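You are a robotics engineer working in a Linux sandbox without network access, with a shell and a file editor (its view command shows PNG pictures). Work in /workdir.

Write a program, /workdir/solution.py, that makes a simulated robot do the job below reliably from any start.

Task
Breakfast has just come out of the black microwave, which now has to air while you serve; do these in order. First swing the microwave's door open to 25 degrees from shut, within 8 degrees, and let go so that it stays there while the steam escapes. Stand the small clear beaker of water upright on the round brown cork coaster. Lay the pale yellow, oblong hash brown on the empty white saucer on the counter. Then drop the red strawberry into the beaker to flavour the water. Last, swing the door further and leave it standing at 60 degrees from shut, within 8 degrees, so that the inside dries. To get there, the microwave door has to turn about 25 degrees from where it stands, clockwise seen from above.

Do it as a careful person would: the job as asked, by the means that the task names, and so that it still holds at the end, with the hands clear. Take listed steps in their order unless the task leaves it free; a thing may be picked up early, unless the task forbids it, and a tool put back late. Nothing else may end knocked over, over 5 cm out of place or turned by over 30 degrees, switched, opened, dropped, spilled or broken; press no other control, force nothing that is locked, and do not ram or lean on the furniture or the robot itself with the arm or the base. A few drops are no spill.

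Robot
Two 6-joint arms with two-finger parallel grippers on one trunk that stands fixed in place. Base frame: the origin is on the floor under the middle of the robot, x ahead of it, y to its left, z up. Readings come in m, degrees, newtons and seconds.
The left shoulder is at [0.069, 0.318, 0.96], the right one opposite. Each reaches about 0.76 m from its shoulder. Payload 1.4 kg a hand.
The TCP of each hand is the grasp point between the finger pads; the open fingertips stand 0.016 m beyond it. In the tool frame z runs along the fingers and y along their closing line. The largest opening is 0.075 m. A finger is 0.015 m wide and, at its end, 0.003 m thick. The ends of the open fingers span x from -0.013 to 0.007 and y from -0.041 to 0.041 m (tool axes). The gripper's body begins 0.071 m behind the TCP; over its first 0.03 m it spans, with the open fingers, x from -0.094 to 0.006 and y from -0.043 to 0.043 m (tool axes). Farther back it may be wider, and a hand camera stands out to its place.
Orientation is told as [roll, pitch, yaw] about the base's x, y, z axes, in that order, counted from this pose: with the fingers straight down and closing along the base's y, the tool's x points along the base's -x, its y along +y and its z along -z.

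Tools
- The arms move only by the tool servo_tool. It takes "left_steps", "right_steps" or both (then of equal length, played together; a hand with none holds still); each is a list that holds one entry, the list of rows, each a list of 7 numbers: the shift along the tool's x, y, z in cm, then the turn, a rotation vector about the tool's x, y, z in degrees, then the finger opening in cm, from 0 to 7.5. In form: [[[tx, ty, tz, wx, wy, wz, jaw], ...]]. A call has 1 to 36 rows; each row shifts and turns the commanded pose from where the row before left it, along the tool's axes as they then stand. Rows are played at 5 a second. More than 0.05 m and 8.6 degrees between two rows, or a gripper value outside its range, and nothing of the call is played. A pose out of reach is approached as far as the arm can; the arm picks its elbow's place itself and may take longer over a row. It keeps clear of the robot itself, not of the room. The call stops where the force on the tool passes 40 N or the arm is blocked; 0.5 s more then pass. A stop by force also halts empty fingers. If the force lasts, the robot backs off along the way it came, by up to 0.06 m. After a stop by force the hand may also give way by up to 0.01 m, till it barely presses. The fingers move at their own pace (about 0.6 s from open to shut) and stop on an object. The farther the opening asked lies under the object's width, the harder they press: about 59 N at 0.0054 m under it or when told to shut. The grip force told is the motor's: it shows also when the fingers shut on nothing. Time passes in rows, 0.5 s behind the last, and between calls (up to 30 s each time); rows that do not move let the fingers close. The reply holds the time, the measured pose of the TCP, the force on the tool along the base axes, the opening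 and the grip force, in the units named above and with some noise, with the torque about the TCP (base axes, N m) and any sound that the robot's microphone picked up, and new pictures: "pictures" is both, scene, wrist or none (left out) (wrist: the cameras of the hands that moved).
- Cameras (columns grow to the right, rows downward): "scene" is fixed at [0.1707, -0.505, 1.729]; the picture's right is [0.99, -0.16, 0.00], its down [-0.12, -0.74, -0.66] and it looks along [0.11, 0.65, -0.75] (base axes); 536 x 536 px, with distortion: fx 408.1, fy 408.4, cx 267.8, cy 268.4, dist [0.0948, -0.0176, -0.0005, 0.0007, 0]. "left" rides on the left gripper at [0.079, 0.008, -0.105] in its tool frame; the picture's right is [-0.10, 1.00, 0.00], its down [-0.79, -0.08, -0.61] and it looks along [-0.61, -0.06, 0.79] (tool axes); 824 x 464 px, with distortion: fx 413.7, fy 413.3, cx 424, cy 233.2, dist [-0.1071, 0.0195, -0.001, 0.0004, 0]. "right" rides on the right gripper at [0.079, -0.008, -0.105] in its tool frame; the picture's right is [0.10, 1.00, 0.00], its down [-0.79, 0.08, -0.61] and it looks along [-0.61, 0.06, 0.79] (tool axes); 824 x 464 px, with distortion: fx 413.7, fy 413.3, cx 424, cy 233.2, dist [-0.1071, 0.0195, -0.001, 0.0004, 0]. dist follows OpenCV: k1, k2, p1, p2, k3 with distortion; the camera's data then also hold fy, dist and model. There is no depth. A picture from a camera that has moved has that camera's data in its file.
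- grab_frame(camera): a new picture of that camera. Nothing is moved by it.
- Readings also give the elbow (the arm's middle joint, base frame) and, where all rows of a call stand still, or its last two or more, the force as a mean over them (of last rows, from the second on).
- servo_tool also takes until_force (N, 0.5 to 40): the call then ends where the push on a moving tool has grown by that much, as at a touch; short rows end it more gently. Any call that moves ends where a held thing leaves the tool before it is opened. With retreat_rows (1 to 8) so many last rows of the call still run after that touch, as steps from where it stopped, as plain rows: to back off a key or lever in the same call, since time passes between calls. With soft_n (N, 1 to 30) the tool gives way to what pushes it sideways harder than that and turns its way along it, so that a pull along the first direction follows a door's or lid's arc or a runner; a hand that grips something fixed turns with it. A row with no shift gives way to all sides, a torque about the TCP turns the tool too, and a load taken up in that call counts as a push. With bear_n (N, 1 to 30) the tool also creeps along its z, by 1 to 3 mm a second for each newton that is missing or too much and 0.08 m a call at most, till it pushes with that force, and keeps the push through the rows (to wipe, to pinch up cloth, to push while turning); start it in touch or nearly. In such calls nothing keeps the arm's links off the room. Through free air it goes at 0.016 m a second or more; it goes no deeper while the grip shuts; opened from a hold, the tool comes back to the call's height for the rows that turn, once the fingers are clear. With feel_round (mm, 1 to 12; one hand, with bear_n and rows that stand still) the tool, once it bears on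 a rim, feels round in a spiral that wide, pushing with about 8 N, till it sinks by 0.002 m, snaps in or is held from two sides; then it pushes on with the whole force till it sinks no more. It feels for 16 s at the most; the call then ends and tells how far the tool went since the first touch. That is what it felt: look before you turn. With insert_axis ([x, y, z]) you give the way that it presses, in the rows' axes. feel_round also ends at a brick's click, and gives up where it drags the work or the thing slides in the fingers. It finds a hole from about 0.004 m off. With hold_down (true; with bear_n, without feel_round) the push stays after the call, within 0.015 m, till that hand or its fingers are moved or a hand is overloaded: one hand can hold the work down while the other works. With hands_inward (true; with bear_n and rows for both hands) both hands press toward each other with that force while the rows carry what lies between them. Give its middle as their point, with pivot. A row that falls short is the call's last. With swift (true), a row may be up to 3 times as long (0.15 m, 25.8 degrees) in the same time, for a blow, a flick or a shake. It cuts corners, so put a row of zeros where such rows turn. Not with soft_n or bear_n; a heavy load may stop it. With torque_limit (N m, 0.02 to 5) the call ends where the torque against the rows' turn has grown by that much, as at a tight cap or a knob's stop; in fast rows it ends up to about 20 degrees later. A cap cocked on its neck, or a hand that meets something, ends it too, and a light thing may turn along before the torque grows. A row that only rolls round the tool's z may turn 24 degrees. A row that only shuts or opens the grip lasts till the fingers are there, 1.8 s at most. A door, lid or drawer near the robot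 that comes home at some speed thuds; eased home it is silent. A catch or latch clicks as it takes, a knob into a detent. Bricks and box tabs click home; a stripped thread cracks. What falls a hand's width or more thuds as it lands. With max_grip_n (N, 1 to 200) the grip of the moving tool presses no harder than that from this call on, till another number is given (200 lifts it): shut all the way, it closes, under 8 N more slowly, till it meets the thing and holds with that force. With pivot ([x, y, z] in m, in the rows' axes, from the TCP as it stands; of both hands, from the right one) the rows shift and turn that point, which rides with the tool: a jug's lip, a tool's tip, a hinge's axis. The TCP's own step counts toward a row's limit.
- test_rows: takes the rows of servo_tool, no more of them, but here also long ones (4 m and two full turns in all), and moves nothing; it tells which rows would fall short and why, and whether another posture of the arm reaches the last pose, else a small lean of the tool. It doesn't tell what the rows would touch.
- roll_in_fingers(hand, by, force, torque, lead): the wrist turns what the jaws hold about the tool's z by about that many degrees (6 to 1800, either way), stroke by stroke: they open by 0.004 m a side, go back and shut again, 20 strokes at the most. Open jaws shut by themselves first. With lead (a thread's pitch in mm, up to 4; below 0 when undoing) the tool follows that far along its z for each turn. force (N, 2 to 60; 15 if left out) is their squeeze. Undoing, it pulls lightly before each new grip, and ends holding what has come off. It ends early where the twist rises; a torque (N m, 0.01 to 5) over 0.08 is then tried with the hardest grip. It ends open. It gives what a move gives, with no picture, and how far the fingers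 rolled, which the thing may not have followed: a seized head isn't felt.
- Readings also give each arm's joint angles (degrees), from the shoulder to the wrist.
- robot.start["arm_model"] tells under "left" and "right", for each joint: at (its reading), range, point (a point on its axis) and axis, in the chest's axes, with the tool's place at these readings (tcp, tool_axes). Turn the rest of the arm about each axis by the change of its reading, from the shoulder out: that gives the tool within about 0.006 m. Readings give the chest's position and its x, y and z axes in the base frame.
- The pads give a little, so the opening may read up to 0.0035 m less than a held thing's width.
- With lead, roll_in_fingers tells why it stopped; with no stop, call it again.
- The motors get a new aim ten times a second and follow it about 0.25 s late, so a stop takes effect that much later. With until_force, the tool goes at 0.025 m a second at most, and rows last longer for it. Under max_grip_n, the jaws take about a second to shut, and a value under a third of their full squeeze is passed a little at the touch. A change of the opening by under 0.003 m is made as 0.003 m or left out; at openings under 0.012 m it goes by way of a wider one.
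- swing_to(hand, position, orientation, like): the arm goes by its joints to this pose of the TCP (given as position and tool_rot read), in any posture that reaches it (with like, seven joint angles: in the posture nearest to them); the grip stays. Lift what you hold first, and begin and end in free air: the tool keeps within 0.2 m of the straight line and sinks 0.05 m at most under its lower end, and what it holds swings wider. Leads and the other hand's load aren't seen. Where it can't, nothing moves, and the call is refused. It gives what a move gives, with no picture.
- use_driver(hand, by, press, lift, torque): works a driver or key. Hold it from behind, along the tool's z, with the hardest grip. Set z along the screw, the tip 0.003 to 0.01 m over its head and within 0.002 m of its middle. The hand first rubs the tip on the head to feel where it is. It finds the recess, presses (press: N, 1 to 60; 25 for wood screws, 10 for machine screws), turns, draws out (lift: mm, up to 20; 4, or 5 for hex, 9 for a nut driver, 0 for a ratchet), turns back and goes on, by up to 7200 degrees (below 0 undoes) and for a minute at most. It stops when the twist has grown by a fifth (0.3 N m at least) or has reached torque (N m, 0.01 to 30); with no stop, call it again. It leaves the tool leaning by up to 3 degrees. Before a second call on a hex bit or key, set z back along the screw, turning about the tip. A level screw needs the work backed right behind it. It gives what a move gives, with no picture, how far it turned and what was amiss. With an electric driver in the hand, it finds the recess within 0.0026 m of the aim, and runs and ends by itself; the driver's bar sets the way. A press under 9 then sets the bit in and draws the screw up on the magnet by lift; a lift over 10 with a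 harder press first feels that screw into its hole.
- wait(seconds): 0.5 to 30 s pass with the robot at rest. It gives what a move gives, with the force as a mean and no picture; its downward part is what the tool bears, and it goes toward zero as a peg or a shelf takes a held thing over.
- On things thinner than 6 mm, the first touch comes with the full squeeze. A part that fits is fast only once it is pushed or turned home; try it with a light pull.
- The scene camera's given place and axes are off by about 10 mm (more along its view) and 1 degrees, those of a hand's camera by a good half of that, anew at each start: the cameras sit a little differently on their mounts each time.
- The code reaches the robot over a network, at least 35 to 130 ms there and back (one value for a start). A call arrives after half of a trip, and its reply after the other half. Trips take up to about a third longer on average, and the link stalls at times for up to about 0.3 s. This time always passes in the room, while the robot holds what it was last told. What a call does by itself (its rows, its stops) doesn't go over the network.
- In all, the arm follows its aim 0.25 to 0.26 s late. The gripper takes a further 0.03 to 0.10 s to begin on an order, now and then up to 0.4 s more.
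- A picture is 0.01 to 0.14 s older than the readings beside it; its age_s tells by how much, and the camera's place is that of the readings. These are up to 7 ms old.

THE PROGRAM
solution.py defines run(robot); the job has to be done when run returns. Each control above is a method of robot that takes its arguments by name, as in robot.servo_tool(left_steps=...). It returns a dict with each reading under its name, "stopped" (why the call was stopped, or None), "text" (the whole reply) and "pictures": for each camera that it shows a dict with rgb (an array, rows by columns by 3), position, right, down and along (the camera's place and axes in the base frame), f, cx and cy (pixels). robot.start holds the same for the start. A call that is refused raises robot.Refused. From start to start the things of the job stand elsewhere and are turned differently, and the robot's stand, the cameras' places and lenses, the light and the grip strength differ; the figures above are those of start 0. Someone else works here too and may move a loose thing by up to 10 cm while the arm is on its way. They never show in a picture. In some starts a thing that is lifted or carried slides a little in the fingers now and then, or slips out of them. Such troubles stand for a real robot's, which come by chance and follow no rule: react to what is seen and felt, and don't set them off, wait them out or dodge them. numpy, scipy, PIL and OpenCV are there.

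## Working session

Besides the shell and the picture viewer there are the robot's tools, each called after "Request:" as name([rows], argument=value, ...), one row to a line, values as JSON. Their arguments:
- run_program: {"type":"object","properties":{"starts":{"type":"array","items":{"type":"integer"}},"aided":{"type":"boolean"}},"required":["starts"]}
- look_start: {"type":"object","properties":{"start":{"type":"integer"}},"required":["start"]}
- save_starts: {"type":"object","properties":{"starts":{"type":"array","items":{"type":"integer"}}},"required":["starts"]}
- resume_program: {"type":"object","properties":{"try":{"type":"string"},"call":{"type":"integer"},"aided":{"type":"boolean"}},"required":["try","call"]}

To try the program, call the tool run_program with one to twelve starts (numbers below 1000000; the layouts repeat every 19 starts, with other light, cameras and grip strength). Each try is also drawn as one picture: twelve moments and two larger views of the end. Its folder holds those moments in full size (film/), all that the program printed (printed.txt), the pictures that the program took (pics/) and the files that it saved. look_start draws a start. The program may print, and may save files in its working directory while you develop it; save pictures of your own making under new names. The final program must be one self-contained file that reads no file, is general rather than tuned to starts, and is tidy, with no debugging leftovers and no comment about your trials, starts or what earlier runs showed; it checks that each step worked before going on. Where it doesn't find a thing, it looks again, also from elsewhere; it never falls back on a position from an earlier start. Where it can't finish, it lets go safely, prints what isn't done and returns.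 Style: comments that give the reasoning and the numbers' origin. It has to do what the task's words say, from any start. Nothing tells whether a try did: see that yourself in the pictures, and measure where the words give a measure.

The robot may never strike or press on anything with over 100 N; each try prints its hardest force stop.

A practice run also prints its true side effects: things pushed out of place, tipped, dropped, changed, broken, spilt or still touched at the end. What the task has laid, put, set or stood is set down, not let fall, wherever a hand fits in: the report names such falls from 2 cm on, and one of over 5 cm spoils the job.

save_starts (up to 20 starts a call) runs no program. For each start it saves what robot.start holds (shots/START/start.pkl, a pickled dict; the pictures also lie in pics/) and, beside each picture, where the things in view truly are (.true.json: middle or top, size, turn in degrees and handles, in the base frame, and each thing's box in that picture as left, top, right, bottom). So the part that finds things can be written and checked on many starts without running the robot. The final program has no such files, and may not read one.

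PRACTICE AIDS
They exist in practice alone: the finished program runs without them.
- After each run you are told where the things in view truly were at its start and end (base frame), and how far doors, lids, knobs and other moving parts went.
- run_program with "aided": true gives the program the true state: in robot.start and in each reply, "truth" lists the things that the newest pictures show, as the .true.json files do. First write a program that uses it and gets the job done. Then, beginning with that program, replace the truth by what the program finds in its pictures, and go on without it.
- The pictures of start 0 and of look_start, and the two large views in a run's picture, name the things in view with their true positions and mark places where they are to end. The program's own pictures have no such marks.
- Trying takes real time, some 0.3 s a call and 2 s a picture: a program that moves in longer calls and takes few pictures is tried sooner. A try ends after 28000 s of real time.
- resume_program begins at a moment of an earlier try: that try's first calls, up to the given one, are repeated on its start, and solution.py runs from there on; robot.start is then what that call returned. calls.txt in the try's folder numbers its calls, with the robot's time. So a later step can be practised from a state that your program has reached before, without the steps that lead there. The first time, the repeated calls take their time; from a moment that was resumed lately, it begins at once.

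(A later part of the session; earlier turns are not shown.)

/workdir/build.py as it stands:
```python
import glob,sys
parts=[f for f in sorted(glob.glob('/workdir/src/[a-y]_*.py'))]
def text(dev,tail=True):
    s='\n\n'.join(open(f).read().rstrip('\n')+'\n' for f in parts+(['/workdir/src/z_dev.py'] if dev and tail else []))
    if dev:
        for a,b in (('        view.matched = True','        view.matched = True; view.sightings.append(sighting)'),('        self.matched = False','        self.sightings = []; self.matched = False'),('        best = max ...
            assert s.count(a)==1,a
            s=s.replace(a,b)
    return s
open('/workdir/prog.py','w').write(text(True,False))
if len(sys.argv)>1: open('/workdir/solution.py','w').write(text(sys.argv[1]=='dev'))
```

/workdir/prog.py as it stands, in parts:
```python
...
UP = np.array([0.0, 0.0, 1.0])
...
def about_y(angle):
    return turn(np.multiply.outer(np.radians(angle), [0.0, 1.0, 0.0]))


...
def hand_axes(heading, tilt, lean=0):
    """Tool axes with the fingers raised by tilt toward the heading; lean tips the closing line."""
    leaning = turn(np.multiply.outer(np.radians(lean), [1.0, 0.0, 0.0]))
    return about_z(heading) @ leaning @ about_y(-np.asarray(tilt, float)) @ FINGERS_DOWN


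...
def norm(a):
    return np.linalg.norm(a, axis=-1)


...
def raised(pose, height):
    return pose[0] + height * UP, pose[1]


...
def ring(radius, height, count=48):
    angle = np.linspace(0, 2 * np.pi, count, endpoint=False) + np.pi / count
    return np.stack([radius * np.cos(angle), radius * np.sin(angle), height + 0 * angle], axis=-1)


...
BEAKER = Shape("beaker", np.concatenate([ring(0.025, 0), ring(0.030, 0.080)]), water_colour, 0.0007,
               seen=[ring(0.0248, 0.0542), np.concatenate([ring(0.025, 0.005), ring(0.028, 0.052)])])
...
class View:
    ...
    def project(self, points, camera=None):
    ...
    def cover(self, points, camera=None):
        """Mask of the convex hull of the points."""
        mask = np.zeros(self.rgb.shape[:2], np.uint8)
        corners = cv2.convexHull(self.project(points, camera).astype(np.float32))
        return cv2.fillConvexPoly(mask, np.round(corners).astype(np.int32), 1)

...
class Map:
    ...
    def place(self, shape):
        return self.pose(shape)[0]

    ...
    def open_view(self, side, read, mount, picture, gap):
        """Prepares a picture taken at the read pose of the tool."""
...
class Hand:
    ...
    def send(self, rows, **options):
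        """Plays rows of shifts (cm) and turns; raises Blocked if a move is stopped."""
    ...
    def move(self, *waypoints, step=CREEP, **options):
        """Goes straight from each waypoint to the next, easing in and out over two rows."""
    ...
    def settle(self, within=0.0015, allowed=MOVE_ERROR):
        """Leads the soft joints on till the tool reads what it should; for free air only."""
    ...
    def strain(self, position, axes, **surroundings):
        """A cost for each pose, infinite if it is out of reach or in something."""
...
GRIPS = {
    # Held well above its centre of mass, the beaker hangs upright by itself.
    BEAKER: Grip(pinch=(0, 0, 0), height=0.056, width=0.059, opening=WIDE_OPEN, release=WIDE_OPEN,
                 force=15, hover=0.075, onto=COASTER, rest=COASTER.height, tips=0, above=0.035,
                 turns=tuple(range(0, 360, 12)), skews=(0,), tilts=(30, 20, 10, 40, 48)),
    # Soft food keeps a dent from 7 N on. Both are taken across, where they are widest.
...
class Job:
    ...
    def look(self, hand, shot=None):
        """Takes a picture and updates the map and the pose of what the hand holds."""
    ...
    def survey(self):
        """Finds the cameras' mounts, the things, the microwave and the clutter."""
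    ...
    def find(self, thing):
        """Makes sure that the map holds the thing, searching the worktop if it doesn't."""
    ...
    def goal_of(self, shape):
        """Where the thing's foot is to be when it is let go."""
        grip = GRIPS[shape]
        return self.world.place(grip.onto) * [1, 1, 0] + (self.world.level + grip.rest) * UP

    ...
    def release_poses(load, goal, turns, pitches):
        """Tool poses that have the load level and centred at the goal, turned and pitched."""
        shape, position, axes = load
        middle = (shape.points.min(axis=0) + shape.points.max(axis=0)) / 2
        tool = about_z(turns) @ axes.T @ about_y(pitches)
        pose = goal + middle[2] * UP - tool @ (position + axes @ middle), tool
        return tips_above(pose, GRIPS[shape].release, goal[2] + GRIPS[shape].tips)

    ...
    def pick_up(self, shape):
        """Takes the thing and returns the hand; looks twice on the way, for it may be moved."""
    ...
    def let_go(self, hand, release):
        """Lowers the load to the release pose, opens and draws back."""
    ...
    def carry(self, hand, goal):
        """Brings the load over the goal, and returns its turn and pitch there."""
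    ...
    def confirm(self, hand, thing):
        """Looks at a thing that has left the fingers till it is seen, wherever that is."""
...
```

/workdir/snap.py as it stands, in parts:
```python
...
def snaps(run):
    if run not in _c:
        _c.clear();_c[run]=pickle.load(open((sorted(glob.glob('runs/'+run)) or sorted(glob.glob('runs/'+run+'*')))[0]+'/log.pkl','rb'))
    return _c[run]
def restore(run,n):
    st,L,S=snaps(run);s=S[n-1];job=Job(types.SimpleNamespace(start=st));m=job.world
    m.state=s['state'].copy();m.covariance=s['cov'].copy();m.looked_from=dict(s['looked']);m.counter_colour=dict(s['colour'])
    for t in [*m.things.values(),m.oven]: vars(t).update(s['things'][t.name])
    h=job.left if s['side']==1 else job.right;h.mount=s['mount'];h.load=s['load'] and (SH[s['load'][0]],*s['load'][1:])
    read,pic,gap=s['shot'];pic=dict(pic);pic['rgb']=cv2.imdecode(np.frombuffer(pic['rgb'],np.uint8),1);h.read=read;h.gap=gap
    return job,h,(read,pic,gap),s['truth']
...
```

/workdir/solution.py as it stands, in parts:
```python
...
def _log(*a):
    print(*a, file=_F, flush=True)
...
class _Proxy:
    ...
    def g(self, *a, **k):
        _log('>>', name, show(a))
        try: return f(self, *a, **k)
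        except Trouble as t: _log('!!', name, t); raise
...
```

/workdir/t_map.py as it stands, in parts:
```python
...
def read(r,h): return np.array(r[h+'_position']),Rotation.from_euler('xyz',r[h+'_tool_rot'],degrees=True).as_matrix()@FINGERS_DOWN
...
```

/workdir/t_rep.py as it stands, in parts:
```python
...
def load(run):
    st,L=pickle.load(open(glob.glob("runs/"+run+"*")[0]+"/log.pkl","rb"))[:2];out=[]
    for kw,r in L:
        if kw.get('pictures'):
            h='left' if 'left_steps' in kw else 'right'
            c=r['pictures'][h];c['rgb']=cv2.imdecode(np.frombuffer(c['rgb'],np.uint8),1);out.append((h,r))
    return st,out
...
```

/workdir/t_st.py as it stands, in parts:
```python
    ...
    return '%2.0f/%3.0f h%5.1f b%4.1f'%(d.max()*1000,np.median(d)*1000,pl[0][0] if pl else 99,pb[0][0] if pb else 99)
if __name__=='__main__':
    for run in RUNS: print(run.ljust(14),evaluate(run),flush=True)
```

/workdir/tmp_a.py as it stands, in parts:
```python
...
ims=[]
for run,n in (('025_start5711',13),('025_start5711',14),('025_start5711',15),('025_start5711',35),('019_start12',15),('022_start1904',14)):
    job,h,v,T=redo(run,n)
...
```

View /workdir/v/a.png

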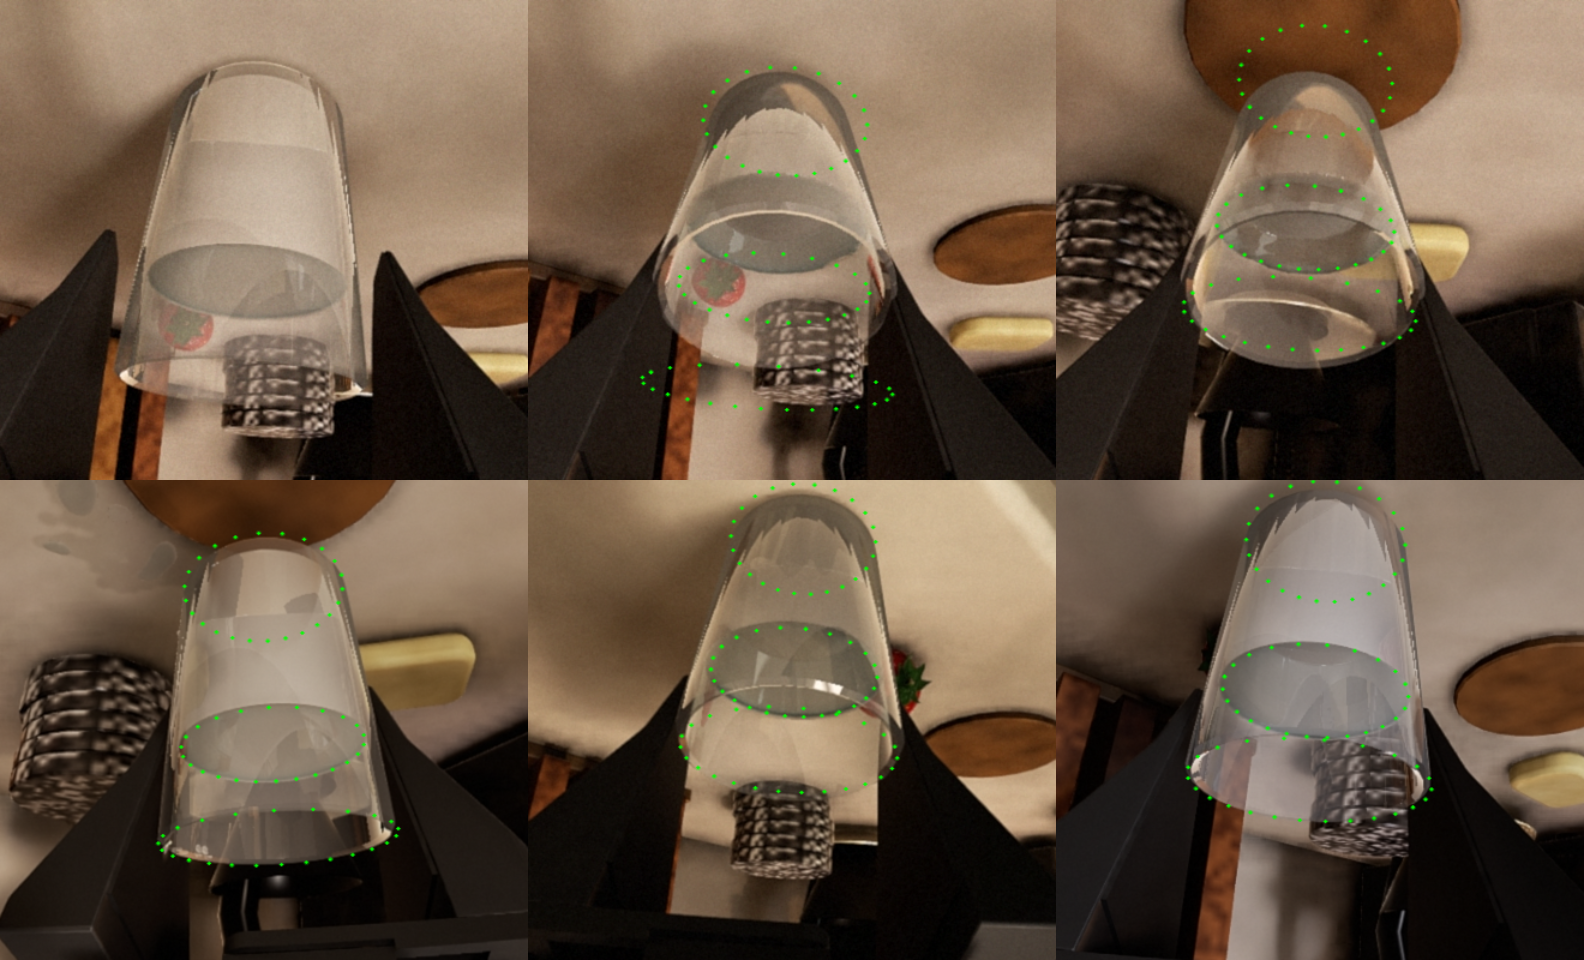

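```bash
cd /workdir && sed -n 288,338p src/f_job.py; ls exp | head -20; cat exp/touch.py | head -30; grep -n "def hand_axes" -A14 src/a_geom.py; grep -n "def load_spheres" -A22 src/d_room.py
```

```text
        return shape, position, hand_axes(turns, tilts).T

    def goal_of(self, shape):
        """Where the thing's foot is to be when it is let go."""
        grip = GRIPS[shape]
        return self.world.place(grip.onto) * [1, 1, 0] + (self.world.level + grip.rest) * UP

    @staticmethod
    def release_poses(load, goal, turns, pitches):
        """Tool poses that have the load level and centred at the goal, turned and pitched."""
        shape, position, axes = load
        middle = (shape.points.min(axis=0) + shape.points.max(axis=0)) / 2
        tool = about_z(turns) @ axes.T @ about_y(pitches)
        pose = goal + middle[2] * UP - tool @ (position + axes @ middle), tool
        return tips_above(pose, GRIPS[shape].release, goal[2] + GRIPS[shape].tips)

    def release_plans(self, hand, load, goal, now):
        """Turns, pitches and their costs for letting the load go; now: the tool's axes."""
        shape = load[0]
        grip = GRIPS[shape]
        rolled = shape is STRAWBERRY and goal[2] > self.world.level + 0.03  # it may drop in any way up
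        swing, pitches = grid(range(-140, 141, 10), (0, -15, 15, -30, 30) if rolled else (0,))
        turns = heading_of(now @ load[2]) + swing
        poses = self.release_poses(load, goal, turns, pitches)
        cost = 0.5 * (swing / 60) ** 2 + 0.3 * (pitches / 15) ** 2 + self.repetition(poses)
        around = dict(gap=grip.release, without=[shape, *self.under(goal)])
        cost += hand.strain(*poses, load=load_spheres(*load), **around)
        for pose in (raised(poses, grip.above), backed_off(poses, grip.hover)):
            cost += 0.3 * hand.strain(*pose, load=np.zeros((0, 4)), **around)
        return turns, pitches, cost

    def grasp_plans(self, shape):
        """Cost, hand and hold of the grasps that allow a good release too, the best first."""
        grip, plans = GRIPS[shape], []
        holds = np.array(grid(grip.turns, grip.skews, grip.tilts, grip.leans, grip.shifts))
        _, skews, tilts, leans, shifts = holds
        poses = self.grasp_poses(shape, *holds)
        around = dict(gap=grip.opening, without=[shape, *self.under(self.world.place(shape))])
        for hand in self.hands:
            across = ramp(-hand.side * self.world.place(shape)[1], 0, 0.4)  # into the other arm's half
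            cost = ((tilts - grip.tilts[0]) / 30) ** 2 + 4 * across + self.repetition(poses)
            # The farthest skew, lean and shift each cost about as much as 0.015 less clearance;
            # but skewed fingers would twist the wide hash brown.
            for values, weight in ((skews, 16 if shape is HASH_BROWN else 2.5), (leans, 1.5), (shifts, 1.0)):
                cost += weight * (values / max(abs(values).max(), 1e-9)) ** 2
            for weight, pose in ((1, poses), (0.3, raised(poses, 0.02)),
                                 (0.3, backed_off(poses, grip.hover))):
                live = np.isfinite(cost)
                cost[live] += weight * hand.strain(pose[0][live], pose[1][live], **around)
            for index in cheapest(cost, 30):
                pose = poses[0][index], poses[1][index]
d_room_old.py
e1.py
e2.py
lib0.py
src_before_tidy
touch.py


def _run(robot):
    job = Job(robot); job.survey(); m = job.world
    for hand in job.hands:
        job.park(hand.other)
        x, y = grid(np.arange(.36, .5, .01), np.arange(0.0, .3, .01) if hand.side > 0 else np.arange(-.2, .1, .01))
        P = np.c_[x, y, m.level + .022 + 0 * x]; R = hand_axes(0 * x, 8 + 0 * x)
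        c = job.room.clearance(hand, P + .03 * UP, R, gap=.068); c2 = job.room.distance(P, [], m.door_angle)[0]
        k = np.argmax(np.minimum(c, .02) + np.minimum(c2, .08) - (joint_room(hand.joints(P, R)) < 5)); pose = P[k], R[k]
        hand.travel([raised(pose, .04)]); hand.set_jaw(.068); job.look(hand); hand.move(raised(pose, .015)); hand.settle(); job.look(hand)
        tips = block([-0.005, -.034, 0.016], [0.007, .034, 0.016]); out = []
        for dz in (.006, .002, -.002, -.005, -.008, -.011, -.014, -.018):
            hand.move(raised(pose, dz), step=.004)
            p, A = hand.pose; out.append(((tips @ A.T + p)[:, 2].min() - m.level) * 1000)
        job.look(hand); p, A = hand.pose
        _log('TOUCH', hand.name, np.round(out, 1), 'after look %.1f' % (((tips @ A.T + p)[:, 2].min() - m.level) * 1000), 'level', m.level)
        hand.move(raised(pose, .05)); hand.set_jaw(WIDE_OPEN); job.park(hand)
    GRIPS[HASH_BROWN].skews = (0,)
    for force in (4.5, 6):
        GRIPS[HASH_BROWN].force = force
        try: hand = job.pick_up(HASH_BROWN)
        except Trouble: continue
        pose = hand.pose
        def rel(): _log('REL', force, ((np.array(_T['hash brown']['centre']) - hand.pose[0]) @ hand.pose[1] * 1000).round(1), 'gap', hand.gap)
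        job.look(hand); rel()
        hand.move(raised(pose, .02)); job.look(hand); rel()
        hand.move(raised(pose, .03)); job.look(hand); rel()
        hand.move(raised(pose, .0)); job.let_go(hand, 0); job.look(hand)
53:def hand_axes(heading, tilt, lean=0):
54-    """Tool axes with the fingers raised by tilt toward the heading; lean tips the closing line."""
55-    leaning = turn(np.multiply.outer(np.radians(lean), [1.0, 0.0, 0.0]))
56-    return about_z(heading) @ leaning @ about_y(-np.asarray(tilt, float)) @ FINGERS_DOWN
57-
58-
59-def dot(a, b):
60-    return np.sum(a * b, axis=-1)
61-
62-
63-def norm(a):
64-    return np.linalg.norm(a, axis=-1)
65-
66-
67-def grid(*axes):
140:def load_spheres(shape, position, axes):
141-    """A held thing at this pose in the tool, as small spheres on its surface."""
142-    points = shape.points[::max(len(shape.points) // 24, 1)] @ axes.T + position
143-    if shape is BEAKER:  # its points are two rings, so the wall between them is added
144-        points = np.concatenate([points, (points[:12] + points[12:]) / 2])
145-    return np.concatenate([points, np.full((len(points), 1), 0.001)], axis=1)
146-
147-
148-class Room:
149-    """Answers how far an arm is from everything that it must not touch."""
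150-    # Before the microwave is found, it is taken to stand as near as the arms have room for.
151-    NEAREST_OVEN = (np.array([0.42, 0.80, COUNTER_HEIGHT]), np.eye(3))
152-
153-    def __init__(self, world):
154-        self.world = world
155-        self.clutter = None
156-
157-    def distance(self, points, without, door_angles):
158-        world = self.world
159-        hinge, axes = world.pose(OVEN) if world.oven.known else self.NEAREST_OVEN
160-        local = (points - hinge) @ axes
161-        parts = [box_distance(local, *box) for box in FURNITURE]
162-        on_door = local @ about_z(-door_angles)
```

```bash
cd /workdir && cat > exp/tilt.py <<'E'


def _run(robot):
    job = Job(robot); job.survey(); m = job.world; g = GRIPS[BEAKER]
    def keep(self, hand, view):
        shape, position, axes = hand.load; tcp, tool = hand.pose
        outline = view.cover(shape.points @ (tool @ axes).T + tcp + tool @ position)
        view.free = view.free * (1 - cv2.dilate(outline, np.ones((7, 7)))); view.held = type('S', (), dict(visible=0, support=0))
    Job.check_load = keep
    origin = m.place(BEAKER)
    combos = [(48, .073, .004), (10, .070, -.003), (30, .056, 0), (20, .064, .004), (40, .066, -.004)]
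    for k, (t0, height, along) in enumerate(combos):
        g.tilts, g.height, g.pinch = (t0,), height, (along, 0, 0); job.tried = []
        try:
            hand = job.pick_up(BEAKER)
            hand.move(raised(hand.pose, .04)); hand.settle(.004, allowed=.026)
            goal = job.goal_of(BEAKER) if norm((m.place(BEAKER) - origin)[:2]) < .02 else origin
            for where in (0, 1):
                if where: plan = job.carry(hand, goal)
                p, R = hand.pose
                for t in ((30, 18, 42), (30, 22, 38))[where]:
                    if abs(t - t0) > 27: continue
                    pose = p + .006 * UP, R @ about_y(t - t0)
                    if not np.isfinite(hand.strain(pose[0][None], pose[1][None], without=[BEAKER])[0]): continue
                    hand.move(pose); hand.send(np.zeros((3, 6))); job.look(hand); _log('TILT', t0, t, np.degrees(np.arccos(-hand.pose[1][2, 2])))
                hand.move((p, R))
            job.let_go(hand, job.release_poses(hand.load, goal, *plan)); job.confirm(hand, m.things[BEAKER]); job.find(m.things[BEAKER])
        except Trouble as t:
            _log('!!', t)
            if any(h.load for h in job.hands): break
E
python build.py dev && cat exp/tilt.py >> solution.py && tail -5 exp/touch.py >/dev/null; python - <<'E'
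from prog import *
print(np.degrees(np.arccos(-(hand_axes(20,30)@about_y(10))[2,2])))
E
```

```text
19.999999999999993
```

```bash
cd /workdir && sed -i 's/about_y(t - t0)/about_y(t0 - t)/' exp/tilt.py && python build.py dev && cat exp/tilt.py >> solution.py
```

```text
(no output)
```

Request:
run_program(starts=[5711,1904,5715,5706,12,3811], aided=true)

```text
start 5711: the program ran to its end; ended at 60 s after 34 calls; force stops 0; side effects: none; picture: runs/026_start5711/film.png
truly, at the start (base frame, m): microwave door middle [0.443, 0.676, 1.006], turned to 0.0 degrees (shut 0.0, open 100.0); water beaker middle [0.38, -0.07, 0.89], turned 35.0 degrees; cork coaster middle [0.398, 0.116, 0.853], turned -27.0 degrees; hash brown middle [0.48, 0.245, 0.858], turned -49.0 degrees; side saucer middle [0.352, 0.41, 0.863], turned -56.0 degrees; strawberry middle [0.546, 0.009, 0.865], turned -151.0 degrees; funnel middle [0.62, -0.223, 0.97], turned -90.0 degrees; microwave stop button middle [0.427, 0.449, 0.901], slid to -0.0 (shut 0.0, open 0.002); serving board middle [0.698, -0.134, 0.97], turned -90.0 degrees; toothpick canister middle [0.335, 0.915, 0.925], turned -90.0 degrees; serving board middle [0.698, -0.102, 0.963], turned -90.0 degrees; board rack middle [0.698, -0.054, 0.915], turned -90.0 degrees; serving board middle [0.698, -0.07, 0.985], turned -90.0 degrees; serving board middle [0.698, -0.038, 0.968], turned -90.0 degrees; serving board middle [0.698, -0.006, 0.961], turned -90.0 degrees; stone coaster middle [0.577, 0.114, 0.866], turned -90.0 degrees
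truly, at the end (base frame, m): microwave door middle [0.443, 0.676, 1.006], turned to 0.0 degrees (shut 0.0, open 100.0); water beaker middle [0.377, -0.076, 0.89], turned 39.0 degrees; cork coaster middle [0.398, 0.116, 0.853], turned -27.0 degrees; hash brown middle [0.48, 0.245, 0.858], turned -49.0 degrees; side saucer middle [0.352, 0.41, 0.863], turned -56.0 degrees; strawberry middle [0.546, 0.009, 0.865], turned -151.0 degrees; microwave time dial middle [0.418, 0.427, 1.012], turned to 0.0 degrees (shut 0.0, open 330.0); microwave start button middle [0.427, 0.404, 0.901], slid to -0.0 (shut 0.0, open 0.002); stone coaster middle [0.576, 0.115, 0.91], turned -90.0 degrees; microwave stop button middle [0.427, 0.449, 0.901], slid to -0.0 (shut 0.0, open 0.002); stone coaster middle [0.577, 0.115, 0.899], turned -90.0 degrees; stone coaster middle [0.576, 0.117, 0.888], turned -90.0 degrees; stone coaster middle [0.576, 0.117, 0.877], turned -90.0 degrees; stone coaster middle [0.577, 0.114, 0.866], turned -90.0 degrees; stone coaster middle [0.579, 0.114, 0.855], turned -90.0 degrees; funnel middle [0.62, -0.223, 0.97], turned -90.0 degrees
truly, parts that move: microwave door turns from 0 (shut) to 100 (open) degrees: 0 at the start, 0 to 0 on the way, 0 at the end; microwave stop button slides from 0 (shut) to 2 (open) mm: -0 at the start, -0 to -0 on the way, -0 at the end; microwave turntable turns from 0 (shut) to 90 (open) degrees: 0 at the start, 0 to 0 on the way, 0 at the end; microwave time dial turns from 0 (shut) to 330 (open) degrees: 0 at the start, 0 to 0 on the way, 0 at the end; microwave start button slides from 0 (shut) to 2 (open) mm: -0 at the start, -0 to -0 on the way, -0 at the end

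start 1904: the program ran to its end; ended at 138 s after 80 calls; force stops 0; side effects: water beaker is still touched; picture: runs/026_start1904/film.png
truly, at the start (base frame, m): microwave door middle [0.493, 0.676, 1.006], turned to 0.0 degrees (shut 0.0, open 100.0); water beaker middle [0.425, -0.038, 0.89], turned 56.0 degrees; cork coaster middle [0.43, 0.115, 0.853], turned 73.0 degrees; hash brown middle [0.476, 0.23, 0.858], turned -90.0 degrees; side saucer middle [0.371, 0.3, 0.863], turned -90.0 degrees; strawberry middle [0.512, -0.014, 0.865], turned -108.0 degrees; microwave start button middle [0.477, 0.404, 0.901], slid to -0.0 (shut 0.0, open 0.002); funnel middle [0.593, -0.223, 0.97], turned -90.0 degrees; microwave stop button middle [0.477, 0.449, 0.901], slid to -0.0 (shut 0.0, open 0.002); microwave time dial middle [0.468, 0.427, 1.012], turned to 0.0 degrees (shut 0.0, open 330.0); stone coaster middle [0.549, 0.117, 0.888], turned -90.0 degrees; stone coaster middle [0.549, 0.117, 0.877], turned -90.0 degrees; stone coaster middle [0.55, 0.115, 0.899], turned -90.0 degrees; stone coaster middle [0.549, 0.115, 0.91], turned -90.0 degrees; serving board middle [0.671, -0.134, 0.97], turned -90.0 degrees; saucer middle [0.611, 0.27, 0.863], turned -80.0 degrees
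truly, at the end (base frame, m): microwave door middle [0.493, 0.676, 1.006], turned to 0.0 degrees (shut 0.0, open 100.0); water beaker middle [0.427, 0.119, 0.931], turned 57.0 degrees; cork coaster middle [0.43, 0.115, 0.853], turned 73.0 degrees; hash brown middle [0.476, 0.23, 0.858], turned -90.0 degrees; side saucer middle [0.371, 0.3, 0.863], turned -90.0 degrees; strawberry middle [0.512, -0.014, 0.865], turned -108.0 degrees; stone coaster middle [0.549, 0.115, 0.91], turned -90.0 degrees; stone coaster middle [0.55, 0.115, 0.899], turned -90.0 degrees; stone coaster middle [0.549, 0.117, 0.888], turned -90.0 degrees; stone coaster middle [0.549, 0.117, 0.877], turned -90.0 degrees; stone coaster middle [0.55, 0.114, 0.866], turned -90.0 degrees; stone coaster middle [0.552, 0.114, 0.855], turned -90.0 degrees; coffee dripper middle [0.616, 0.268, 0.946], turned -20.0 degrees; saucer middle [0.611, 0.27, 0.863], turned -80.0 degrees; serving board middle [0.671, 0.026, 0.987], turned -90.0 degrees; serving board middle [0.671, -0.006, 0.961], turned -90.0 degrees
truly, parts that move: microwave door turns from 0 (shut) to 100 (open) degrees: 0 at the start, 0 to 0 on the way, 0 at the end; microwave start button slides from 0 (shut) to 2 (open) mm: -0 at the start, -0 to -0 on the way, -0 at the end; microwave stop button slides from 0 (shut) to 2 (open) mm: -0 at the start, -0 to -0 on the way, -0 at the end; microwave time dial turns from 0 (shut) to 330 (open) degrees: 0 at the start, 0 to 0 on the way, 0 at the end

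start 5715: the program ran to its end; ended at 127 s after 73 calls; force stops 0; side effects: none; picture: runs/026_start5715/film.png
truly, at the start (base frame, m): microwave door middle [0.493, 0.626, 1.006], turned to 0.0 degrees (shut 0.0, open 100.0); water beaker middle [0.431, -0.173, 0.89], turned -89.0 degrees; cork coaster middle [0.368, 0.168, 0.853], turned -167.0 degrees; hash brown middle [0.466, 0.195, 0.858], turned -101.0 degrees; side saucer middle [0.396, 0.345, 0.863], turned -142.0 degrees; strawberry middle [0.375, -0.045, 0.865], turned 174.0 degrees; microwave start button middle [0.477, 0.355, 0.901], slid to -0.0 (shut 0.0, open 0.002); microwave stop button middle [0.477, 0.399, 0.901], slid to -0.0 (shut 0.0, open 0.002); microwave time dial middle [0.468, 0.377, 1.012], turned to 0.0 degrees (shut 0.0, open 330.0); funnel middle [0.599, -0.273, 0.97], turned -90.0 degrees; saucer middle [0.616, 0.22, 0.863], turned -80.0 degrees; stone coaster middle [0.555, 0.067, 0.888], turned -90.0 degrees; stone coaster middle [0.555, 0.067, 0.877], turned -90.0 degrees; stone coaster middle [0.556, 0.065, 0.899], turned -90.0 degrees; stone coaster middle [0.555, 0.065, 0.91], turned -90.0 degrees; stone coaster middle [0.556, 0.064, 0.866], turned -90.0 degrees
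truly, at the end (base frame, m): microwave door middle [0.493, 0.626, 1.006], turned to 0.0 degrees (shut 0.0, open 100.0); water beaker middle [0.384, 0.159, 0.896], turned -74.0 degrees; cork coaster middle [0.368, 0.168, 0.853], turned -167.0 degrees; hash brown middle [0.466, 0.195, 0.858], turned -101.0 degrees; side saucer middle [0.396, 0.345, 0.863], turned -142.0 degrees; strawberry middle [0.375, -0.045, 0.865], turned 174.0 degrees; stone coaster middle [0.555, 0.065, 0.91], turned -90.0 degrees; microwave start button middle [0.477, 0.355, 0.901], slid to -0.0 (shut 0.0, open 0.002); stone coaster middle [0.556, 0.065, 0.899], turned -90.0 degrees; stone coaster middle [0.555, 0.067, 0.888], turned -90.0 degrees; stone coaster middle [0.555, 0.067, 0.877], turned -90.0 degrees; stone coaster middle [0.556, 0.064, 0.866], turned -90.0 degrees; microwave time dial middle [0.468, 0.377, 1.012], turned to 0.0 degrees (shut 0.0, open 330.0); stone coaster middle [0.558, 0.064, 0.855], turned -90.0 degrees; microwave stop button middle [0.477, 0.399, 0.901], slid to -0.0 (shut 0.0, open 0.002); saucer middle [0.616, 0.22, 0.863], turned -80.0 degrees
truly, parts that move: microwave door turns from 0 (shut) to 100 (open) degrees: 0 at the start, 0 to 0 on the way, 0 at the end; microwave start button slides from 0 (shut) to 2 (open) mm: -0 at the start, -0 to -0 on the way, -0 at the end; microwave stop button slides from 0 (shut) to 2 (open) mm: -0 at the start, -0 to -0 on the way, -0 at the end; microwave time dial turns from 0 (shut) to 330 (open) degrees: 0 at the start, 0 to 0 on the way, 0 at the end

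start 5706: the program ran to its end; ended at 130 s after 77 calls; force stops 0; side effects: none; picture: runs/026_start5706/film.png
truly, at the start (base frame, m): microwave door middle [0.493, 0.626, 1.006], turned to 0.0 degrees (shut 0.0, open 100.0); water beaker middle [0.465, -0.097, 0.89], turned -16.0 degrees; cork coaster middle [0.419, 0.064, 0.853], turned -53.0 degrees; hash brown middle [0.534, 0.091, 0.858], turned 81.0 degrees; side saucer middle [0.399, 0.257, 0.863], turned -129.0 degrees; strawberry middle [0.546, -0.034, 0.865], turned 123.0 degrees; microwave start button middle [0.477, 0.355, 0.901], slid to -0.0 (shut 0.0, open 0.002); microwave stop button middle [0.477, 0.399, 0.901], slid to -0.0 (shut 0.0, open 0.002); microwave time dial middle [0.468, 0.377, 1.012], turned to 0.0 degrees (shut 0.0, open 330.0); funnel middle [0.668, -0.273, 0.97], turned -90.0 degrees; saucer middle [0.685, 0.22, 0.863], turned -80.0 degrees; stone coaster middle [0.625, 0.064, 0.866], turned -90.0 degrees; stone coaster middle [0.627, 0.064, 0.855], turned -90.0 degrees; coffee dripper middle [0.69, 0.218, 0.946], turned -20.0 degrees; jute shopping bag middle [0.414, -0.68, 0.805], turned -90.0 degrees; utensil holder middle [0.433, -0.548, 1.237], turned -90.0 degrees
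truly, at the end (base frame, m): microwave door middle [0.493, 0.626, 1.006], turned to 0.0 degrees (shut 0.0, open 100.0); water beaker middle [0.422, 0.072, 0.896], turned -13.0 degrees; cork coaster middle [0.419, 0.065, 0.853], turned -53.0 degrees; hash brown middle [0.534, 0.091, 0.858], turned 81.0 degrees; side saucer middle [0.399, 0.257, 0.863], turned -129.0 degrees; strawberry middle [0.546, -0.034, 0.865], turned 123.0 degrees; stone coaster middle [0.624, 0.065, 0.91], turned -90.0 degrees; stone coaster middle [0.625, 0.065, 0.899], turned -90.0 degrees; stone coaster middle [0.624, 0.067, 0.888], turned -90.0 degrees; stone coaster middle [0.624, 0.067, 0.877], turned -90.0 degrees; stone coaster middle [0.625, 0.064, 0.866], turned -90.0 degrees; stone coaster middle [0.627, 0.064, 0.855], turned -90.0 degrees; microwave start button middle [0.477, 0.355, 0.901], slid to -0.0 (shut 0.0, open 0.002); microwave time dial middle [0.468, 0.377, 1.012], turned to 0.0 degrees (shut 0.0, open 330.0); saucer middle [0.685, 0.22, 0.863], turned -80.0 degrees; coffee dripper middle [0.69, 0.218, 0.946], turned -20.0 degrees
truly, parts that move: microwave door turns from 0 (shut) to 100 (open) degrees: 0 at the start, 0 to 0 on the way, 0 at the end; microwave start button slides from 0 (shut) to 2 (open) mm: -0 at the start, -0 to -0 on the way, -0 at the end; microwave stop button slides from 0 (shut) to 2 (open) mm: -0 at the start, -0 to -0 on the way, -0 at the end; microwave time dial turns from 0 (shut) to 330 (open) degrees: 0 at the start, 0 to 0 on the way, 0 at the end

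start 12: the program ran to its end; ended at 141 s after 82 calls; force stops 0; side effects: water beaker is still touched; picture: runs/026_start12/film.png
truly, at the start (base frame, m): microwave door middle [0.443, 0.626, 1.006], turned to 0.0 degrees (shut 0.0, open 100.0); water beaker middle [0.327, -0.121, 0.89], turned 142.0 degrees; cork coaster middle [0.368, 0.078, 0.853], turned -51.0 degrees; hash brown middle [0.482, 0.18, 0.858], turned -90.0 degrees; side saucer middle [0.332, 0.267, 0.863], turned -15.0 degrees; strawberry middle [0.362, -0.042, 0.865], turned 176.0 degrees; toothpick canister middle [0.335, 0.865, 0.925], turned -90.0 degrees; funnel middle [0.599, -0.273, 0.97], turned -90.0 degrees; microwave stop button middle [0.427, 0.399, 0.901], slid to -0.0 (shut 0.0, open 0.002); serving board middle [0.677, -0.184, 0.97], turned -90.0 degrees; serving board middle [0.677, -0.152, 0.963], turned -90.0 degrees; microwave turntable middle [0.601, 0.618, 0.898], turned to 0.0 degrees (shut 0.0, open 90.0); board rack middle [0.677, -0.104, 0.915], turned -90.0 degrees; jute shopping bag middle [0.364, -0.68, 0.805], turned -90.0 degrees; serving board middle [0.677, -0.12, 0.985], turned -90.0 degrees; serving board middle [0.677, -0.088, 0.968], turned -90.0 degrees
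truly, at the end (base frame, m): microwave door middle [0.443, 0.626, 1.006], turned to 0.0 degrees (shut 0.0, open 100.0); water beaker middle [0.367, 0.08, 0.932], turned 143.0 degrees; cork coaster middle [0.368, 0.078, 0.853], turned -51.0 degrees; hash brown middle [0.482, 0.18, 0.858], turned -90.0 degrees; side saucer middle [0.332, 0.267, 0.863], turned -15.0 degrees; strawberry middle [0.362, -0.042, 0.865], turned 176.0 degrees; stone coaster middle [0.555, 0.065, 0.91], turned -90.0 degrees; stone coaster middle [0.556, 0.065, 0.899], turned -90.0 degrees; stone coaster middle [0.555, 0.067, 0.888], turned -90.0 degrees; stone coaster middle [0.555, 0.067, 0.877], turned -90.0 degrees; stone coaster middle [0.556, 0.064, 0.866], turned -90.0 degrees; stone coaster middle [0.558, 0.064, 0.855], turned -90.0 degrees; microwave start button middle [0.427, 0.355, 0.901], slid to -0.0 (shut 0.0, open 0.002); saucer middle [0.617, 0.22, 0.863], turned -80.0 degrees; microwave time dial middle [0.418, 0.377, 1.012], turned to 0.0 degrees (shut 0.0, open 330.0); coffee dripper middle [0.622, 0.218, 0.946], turned -20.0 degrees
truly, parts that move: microwave door turns from 0 (shut) to 100 (open) degrees: 0 at the start, 0 to 0 on the way, 0 at the end; microwave stop button slides from 0 (shut) to 2 (open) mm: -0 at the start, -0 to -0 on the way, -0 at the end; microwave turntable turns from 0 (shut) to 90 (open) degrees: 0 at the start, 0 to 0 on the way, 0 at the end; microwave time dial turns from 0 (shut) to 330 (open) degrees: 0 at the start, 0 to 0 on the way, 0 at the end; microwave start button slides from 0 (shut) to 2 (open) mm: -0 at the start, -0 to -0 on the way, -0 at the end

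start 3811: the program ran to its end; ended at 137 s after 82 calls; force stops 0; side effects: water beaker is still touched; picture: runs/026_start3811/film.png
truly, at the start (base frame, m): microwave door middle [0.443, 0.676, 1.006], turned to -0.0 degrees (shut 0.0, open 100.0); water beaker middle [0.38, -0.07, 0.89], turned 35.0 degrees; cork coaster middle [0.398, 0.116, 0.853], turned -27.0 degrees; hash brown middle [0.48, 0.245, 0.858], turned -49.0 degrees; side saucer middle [0.352, 0.41, 0.863], turned -56.0 degrees; strawberry middle [0.546, 0.009, 0.865], turned -151.0 degrees; funnel middle [0.62, -0.223, 0.97], turned -90.0 degrees; microwave stop button middle [0.427, 0.449, 0.901], slid to -0.0 (shut 0.0, open 0.002); microwave start button middle [0.427, 0.404, 0.901], slid to -0.0 (shut 0.0, open 0.002); microwave time dial middle [0.418, 0.427, 1.012], turned to 0.0 degrees (shut 0.0, open 330.0); toothpick canister middle [0.335, 0.915, 0.925], turned -90.0 degrees; serving board middle [0.698, -0.134, 0.97], turned -90.0 degrees; board rack middle [0.698, -0.054, 0.915], turned -90.0 degrees; stone coaster middle [0.577, 0.114, 0.866], turned -90.0 degrees; serving board middle [0.698, -0.006, 0.961], turned -90.0 degrees; stone coaster middle [0.576, 0.115, 0.91], turned -90.0 degrees
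truly, at the end (base frame, m): microwave door middle [0.443, 0.676, 1.006], turned to -0.0 degrees (shut 0.0, open 100.0); water beaker middle [0.396, 0.12, 0.935], turned 35.0 degrees; cork coaster middle [0.398, 0.116, 0.853], turned -27.0 degrees; hash brown middle [0.48, 0.245, 0.858], turned -49.0 degrees; side saucer middle [0.352, 0.41, 0.863], turned -56.0 degrees; strawberry middle [0.546, 0.009, 0.865], turned -151.0 degrees; stone coaster middle [0.576, 0.115, 0.91], turned -90.0 degrees; stone coaster middle [0.577, 0.115, 0.899], turned -90.0 degrees; stone coaster middle [0.576, 0.117, 0.888], turned -90.0 degrees; stone coaster middle [0.576, 0.117, 0.877], turned -90.0 degrees; stone coaster middle [0.577, 0.114, 0.866], turned -90.0 degrees; stone coaster middle [0.579, 0.114, 0.855], turned -90.0 degrees; microwave start button middle [0.427, 0.404, 0.901], slid to -0.0 (shut 0.0, open 0.002); saucer middle [0.638, 0.27, 0.863], turned -80.0 degrees; coffee dripper middle [0.643, 0.268, 0.946], turned -20.0 degrees; microwave time dial middle [0.418, 0.427, 1.012], turned to 0.0 degrees (shut 0.0, open 330.0)
truly, parts that move: microwave door turns from 0 (shut) to 100 (open) degrees: -0 at the start, -0 to -0 on the way, -0 at the end; microwave stop button slides from 0 (shut) to 2 (open) mm: -0 at the start, -0 to -0 on the way, -0 at the end; microwave start button slides from 0 (shut) to 2 (open) mm: -0 at the start, -0 to -0 on the way, -0 at the end; microwave time dial turns from 0 (shut) to 330 (open) degrees: 0 at the start, 0 to 0 on the way, 0 at the end
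```

```bash
cd /workdir; for r in runs/026_*; do echo $r $(grep -c TILT $r/log.txt); grep '^!!\|PLAN\|Error' $r/log.txt | cut -c1-100 | tr '\n' ';' | cut -c1-700; echo; done; tail -12 runs/026_start1904/log.txt | cut -c1-200
```

```text
runs/026_start12 7
PLAN beaker 0.4 right [ 0  0 48  0  0];PLAN beaker 0.5 left [324   0  10   0   0];!! there is no free way for the left arm;

runs/026_start1904 4
PLAN beaker 0.4 right [ 0  0 48  0  0];PLAN beaker 0.7 left [336   0  10   0   0];!! there is no free way for the left arm;

runs/026_start3811 5
PLAN beaker 0.4 right [12  0 48  0  0];PLAN beaker 1.7 left [36  0 10  0  0];!! there is no free way for the left arm;

runs/026_start5706 4
PLAN beaker 0.4 right [ 0  0 48  0  0];PLAN beaker 0.6 left [324   0  10   0   0];!! the left arm was stopped: stopped in row 8 (left hand): the held thing left the tool; the command;

runs/026_start5711 0
PLAN beaker 0.4 right [12  0 48  0  0];!! the right arm was stopped: stopped in row 8 (right hand): the held thing left the tool; the comma;

runs/026_start5715 3
PLAN beaker 0.4 right [36  0 48  0  0];PLAN beaker 0.4 left [ 0  0 10  0  0];!! the left arm was stopped: stopped in row 7 (left hand): the held thing left the tool; the command;

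 #75 t129.9 l n3 jaw0.0 [0.4243 0.121  0.9625] err [-2.2  3.2 -7.1] 1.8 F [3.9, -1.5, 0.0] gap 0.0574 17.2   
 #76 t130.7 l n1 jaw0.0 [0.4243 0.121  0.9625] err [-2.2  3.2 -7.1] 1.8 F [4.4, -1.3, -0.1] gap 0.0574 16.8   
LOOK 19 l lev 0.8514 door 0.0 coas v0.3 s1.00 f1.0 x1[1, 1]| hash v0.4 s1.00 f1.0 x0[2, 1]| stra v0.6 s1.00 f0.9 x0[-2, 1]|  HELD beaker [ 8.4 -0.  68.3] rot [ -6. -16.   0.] v0.0 s0.00 true [array([-
TILT 10 30 27.490969134374627
 #77 t133.2 l n8 jaw0.0 [0.4246 0.12   0.9657] err [-2.2  2.7 -2.8] 1.0 F [-3.8, 1.5, -2.2] gap 0.0574 17.3   
 #78 t134.4 l n3 jaw0.0 [0.4247 0.1199 0.9657] err [-2.1  2.6 -2.8] 1.0 F [-4.3, 1.7, -3.7] gap 0.0574 17.1   
 #79 t135.2 l n1 jaw0.0 [0.4247 0.1199 0.9657] err [-2.1  2.6 -2.8] 1.0 F [-4.5, 1.7, -3.4] gap 0.0574 16.4   
LOOK 20 l lev 0.8513 door 0.0 coas v0.4 s1.00 f1.0 x1[1, 1]| hash v0.5 s1.00 f1.0 x0[2, 1]|  HELD beaker [ 8.4 -0.  68.3] rot [-2. -6. -0.] v0.0 s0.00 true [array([-2., -0., -1.])]
TILT 10 18 16.412215787298138
 #80 t137.4 l n7 jaw0.0 [0.4251 0.1188 0.9592] err [-1.5  1.2 -2.4] 0.6 F [-5.5, 1.6, -2.8] gap 0.0574 16.9   
!! there is no free way for the left arm
END 391s
```

```bash
cd /workdir && python build.py dev && cat > t_tilt.py <<'E'
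from snap import *
import re
def cases():
    if os.path.exists('tilt.pkl'): return pickle.load(open('tilt.pkl','rb'))
    out=[]
    for run in sorted(glob.glob('runs/026_*')):
        L=open(run+'/log.txt').read().split('\n')
        for a,b in zip(L,L[1:]):
            if b.startswith('TILT'): out.append((run[5:],int(a.split()[1]),'exp'))
    out+=[('025_start5711',14,'real'),('025_start5711',15,'real')]
    for run in sorted(glob.glob('runs/019_*')+glob.glob('runs/02[1-5]_*')):
        try: S=snaps(run[5:])[2]
        except Exception: continue
        ns=[n+1 for n,s in enumerate(S) if s['load'] and s['load'][0]=='beaker']
        out+=[(run[5:],n,'plain') for n in ns[:2] if (run[5:],n,'real') not in out]
    pickle.dump(out,open('tilt.pkl','wb'));return out
def opened(run,n):
    job,h,shot,T=restore(run,n);v=job.world.open_view(h.side,shot[0],h.mount,shot[1],shot[2]);return job,h,v,T
def tilt_of(h):
    tool=h.pose[1];f=np.cross(tool[:,1],UP);z=tool@h.load[2][:,2];return np.degrees(np.arctan2(z@f,z[2]))
def draw(h,v,rings=((.0215,.001),(.030,.08))):
    im=v.rgb.copy();p,R=h.pose;sh,q,A=h.load
    for P in [ring(*r)@(R@A).T for r in rings]+[ring(.0248,0)+R@A@[0,0,.0542]]:
        for e in v.project(P+p+R@q)[::2]: cv2.circle(im,tuple(int(x) for x in e*16),14,(0,255,0),-1,cv2.LINE_AA,4)
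    return im[:400,220:620,::-1].copy()
def sheet(ims,cols=4):
    ims=ims+[0*ims[0]]*(-len(ims)%cols);cv2.imwrite('v/a.png',np.vstack([np.hstack(ims[i:i+cols]) for i in range(0,len(ims),cols)]))
if __name__=='__main__':
    C=[c for c in cases() if c[2]=='exp'];ims=[]
    for run,n,_ in C[::2]:
        job,h,v,T=opened(run,n);im=draw(h,v);cv2.putText(im,'%s %d t%.0f'%(run[9:],n,tilt_of(h)),(5,390),0,.6,(0,255,255),2);ims.append(im)
    sheet(ims);print(len(C),len(cases()))
E
grep -n "^import\|^from" dev.py; python t_tilt.py
```

```text
1:import numpy as np,cv2,pickle,json
2:from PIL import Image
3:from scipy.spatial.transform import Rotation as RotTraceback (most recent call last):
  File "/workdir/t_tilt.py", line 29, in <module>
    C=[c for c in cases() if c[2]=='exp'];ims=[]
                  ~~~~~^^
  File "/workdir/t_tilt.py", line 4, in cases
    if os.path.exists('tilt.pkl'): return pickle.load(open('tilt.pkl','rb'))
       ^^
NameError: name 'os' is not defined. Did you forget to import 'os'?
```

View /workdir/v/a.png

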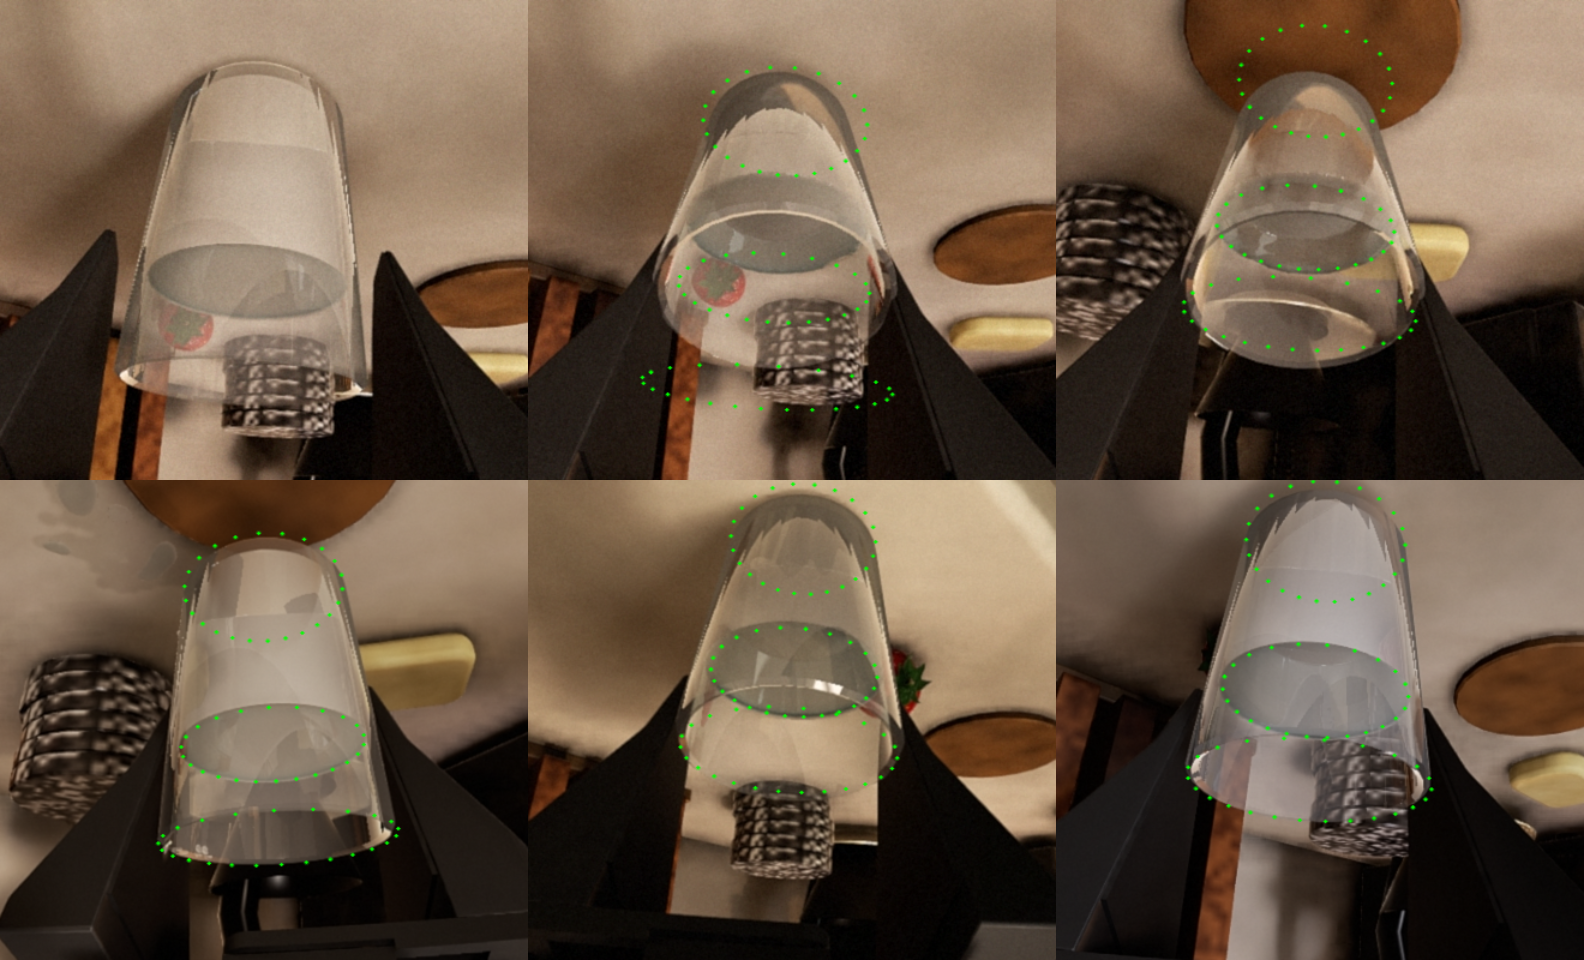

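```bash
cd /workdir && sed -i 's/^import re/import re,os/' t_tilt.py && python t_tilt.py
```

```text
23 87
```

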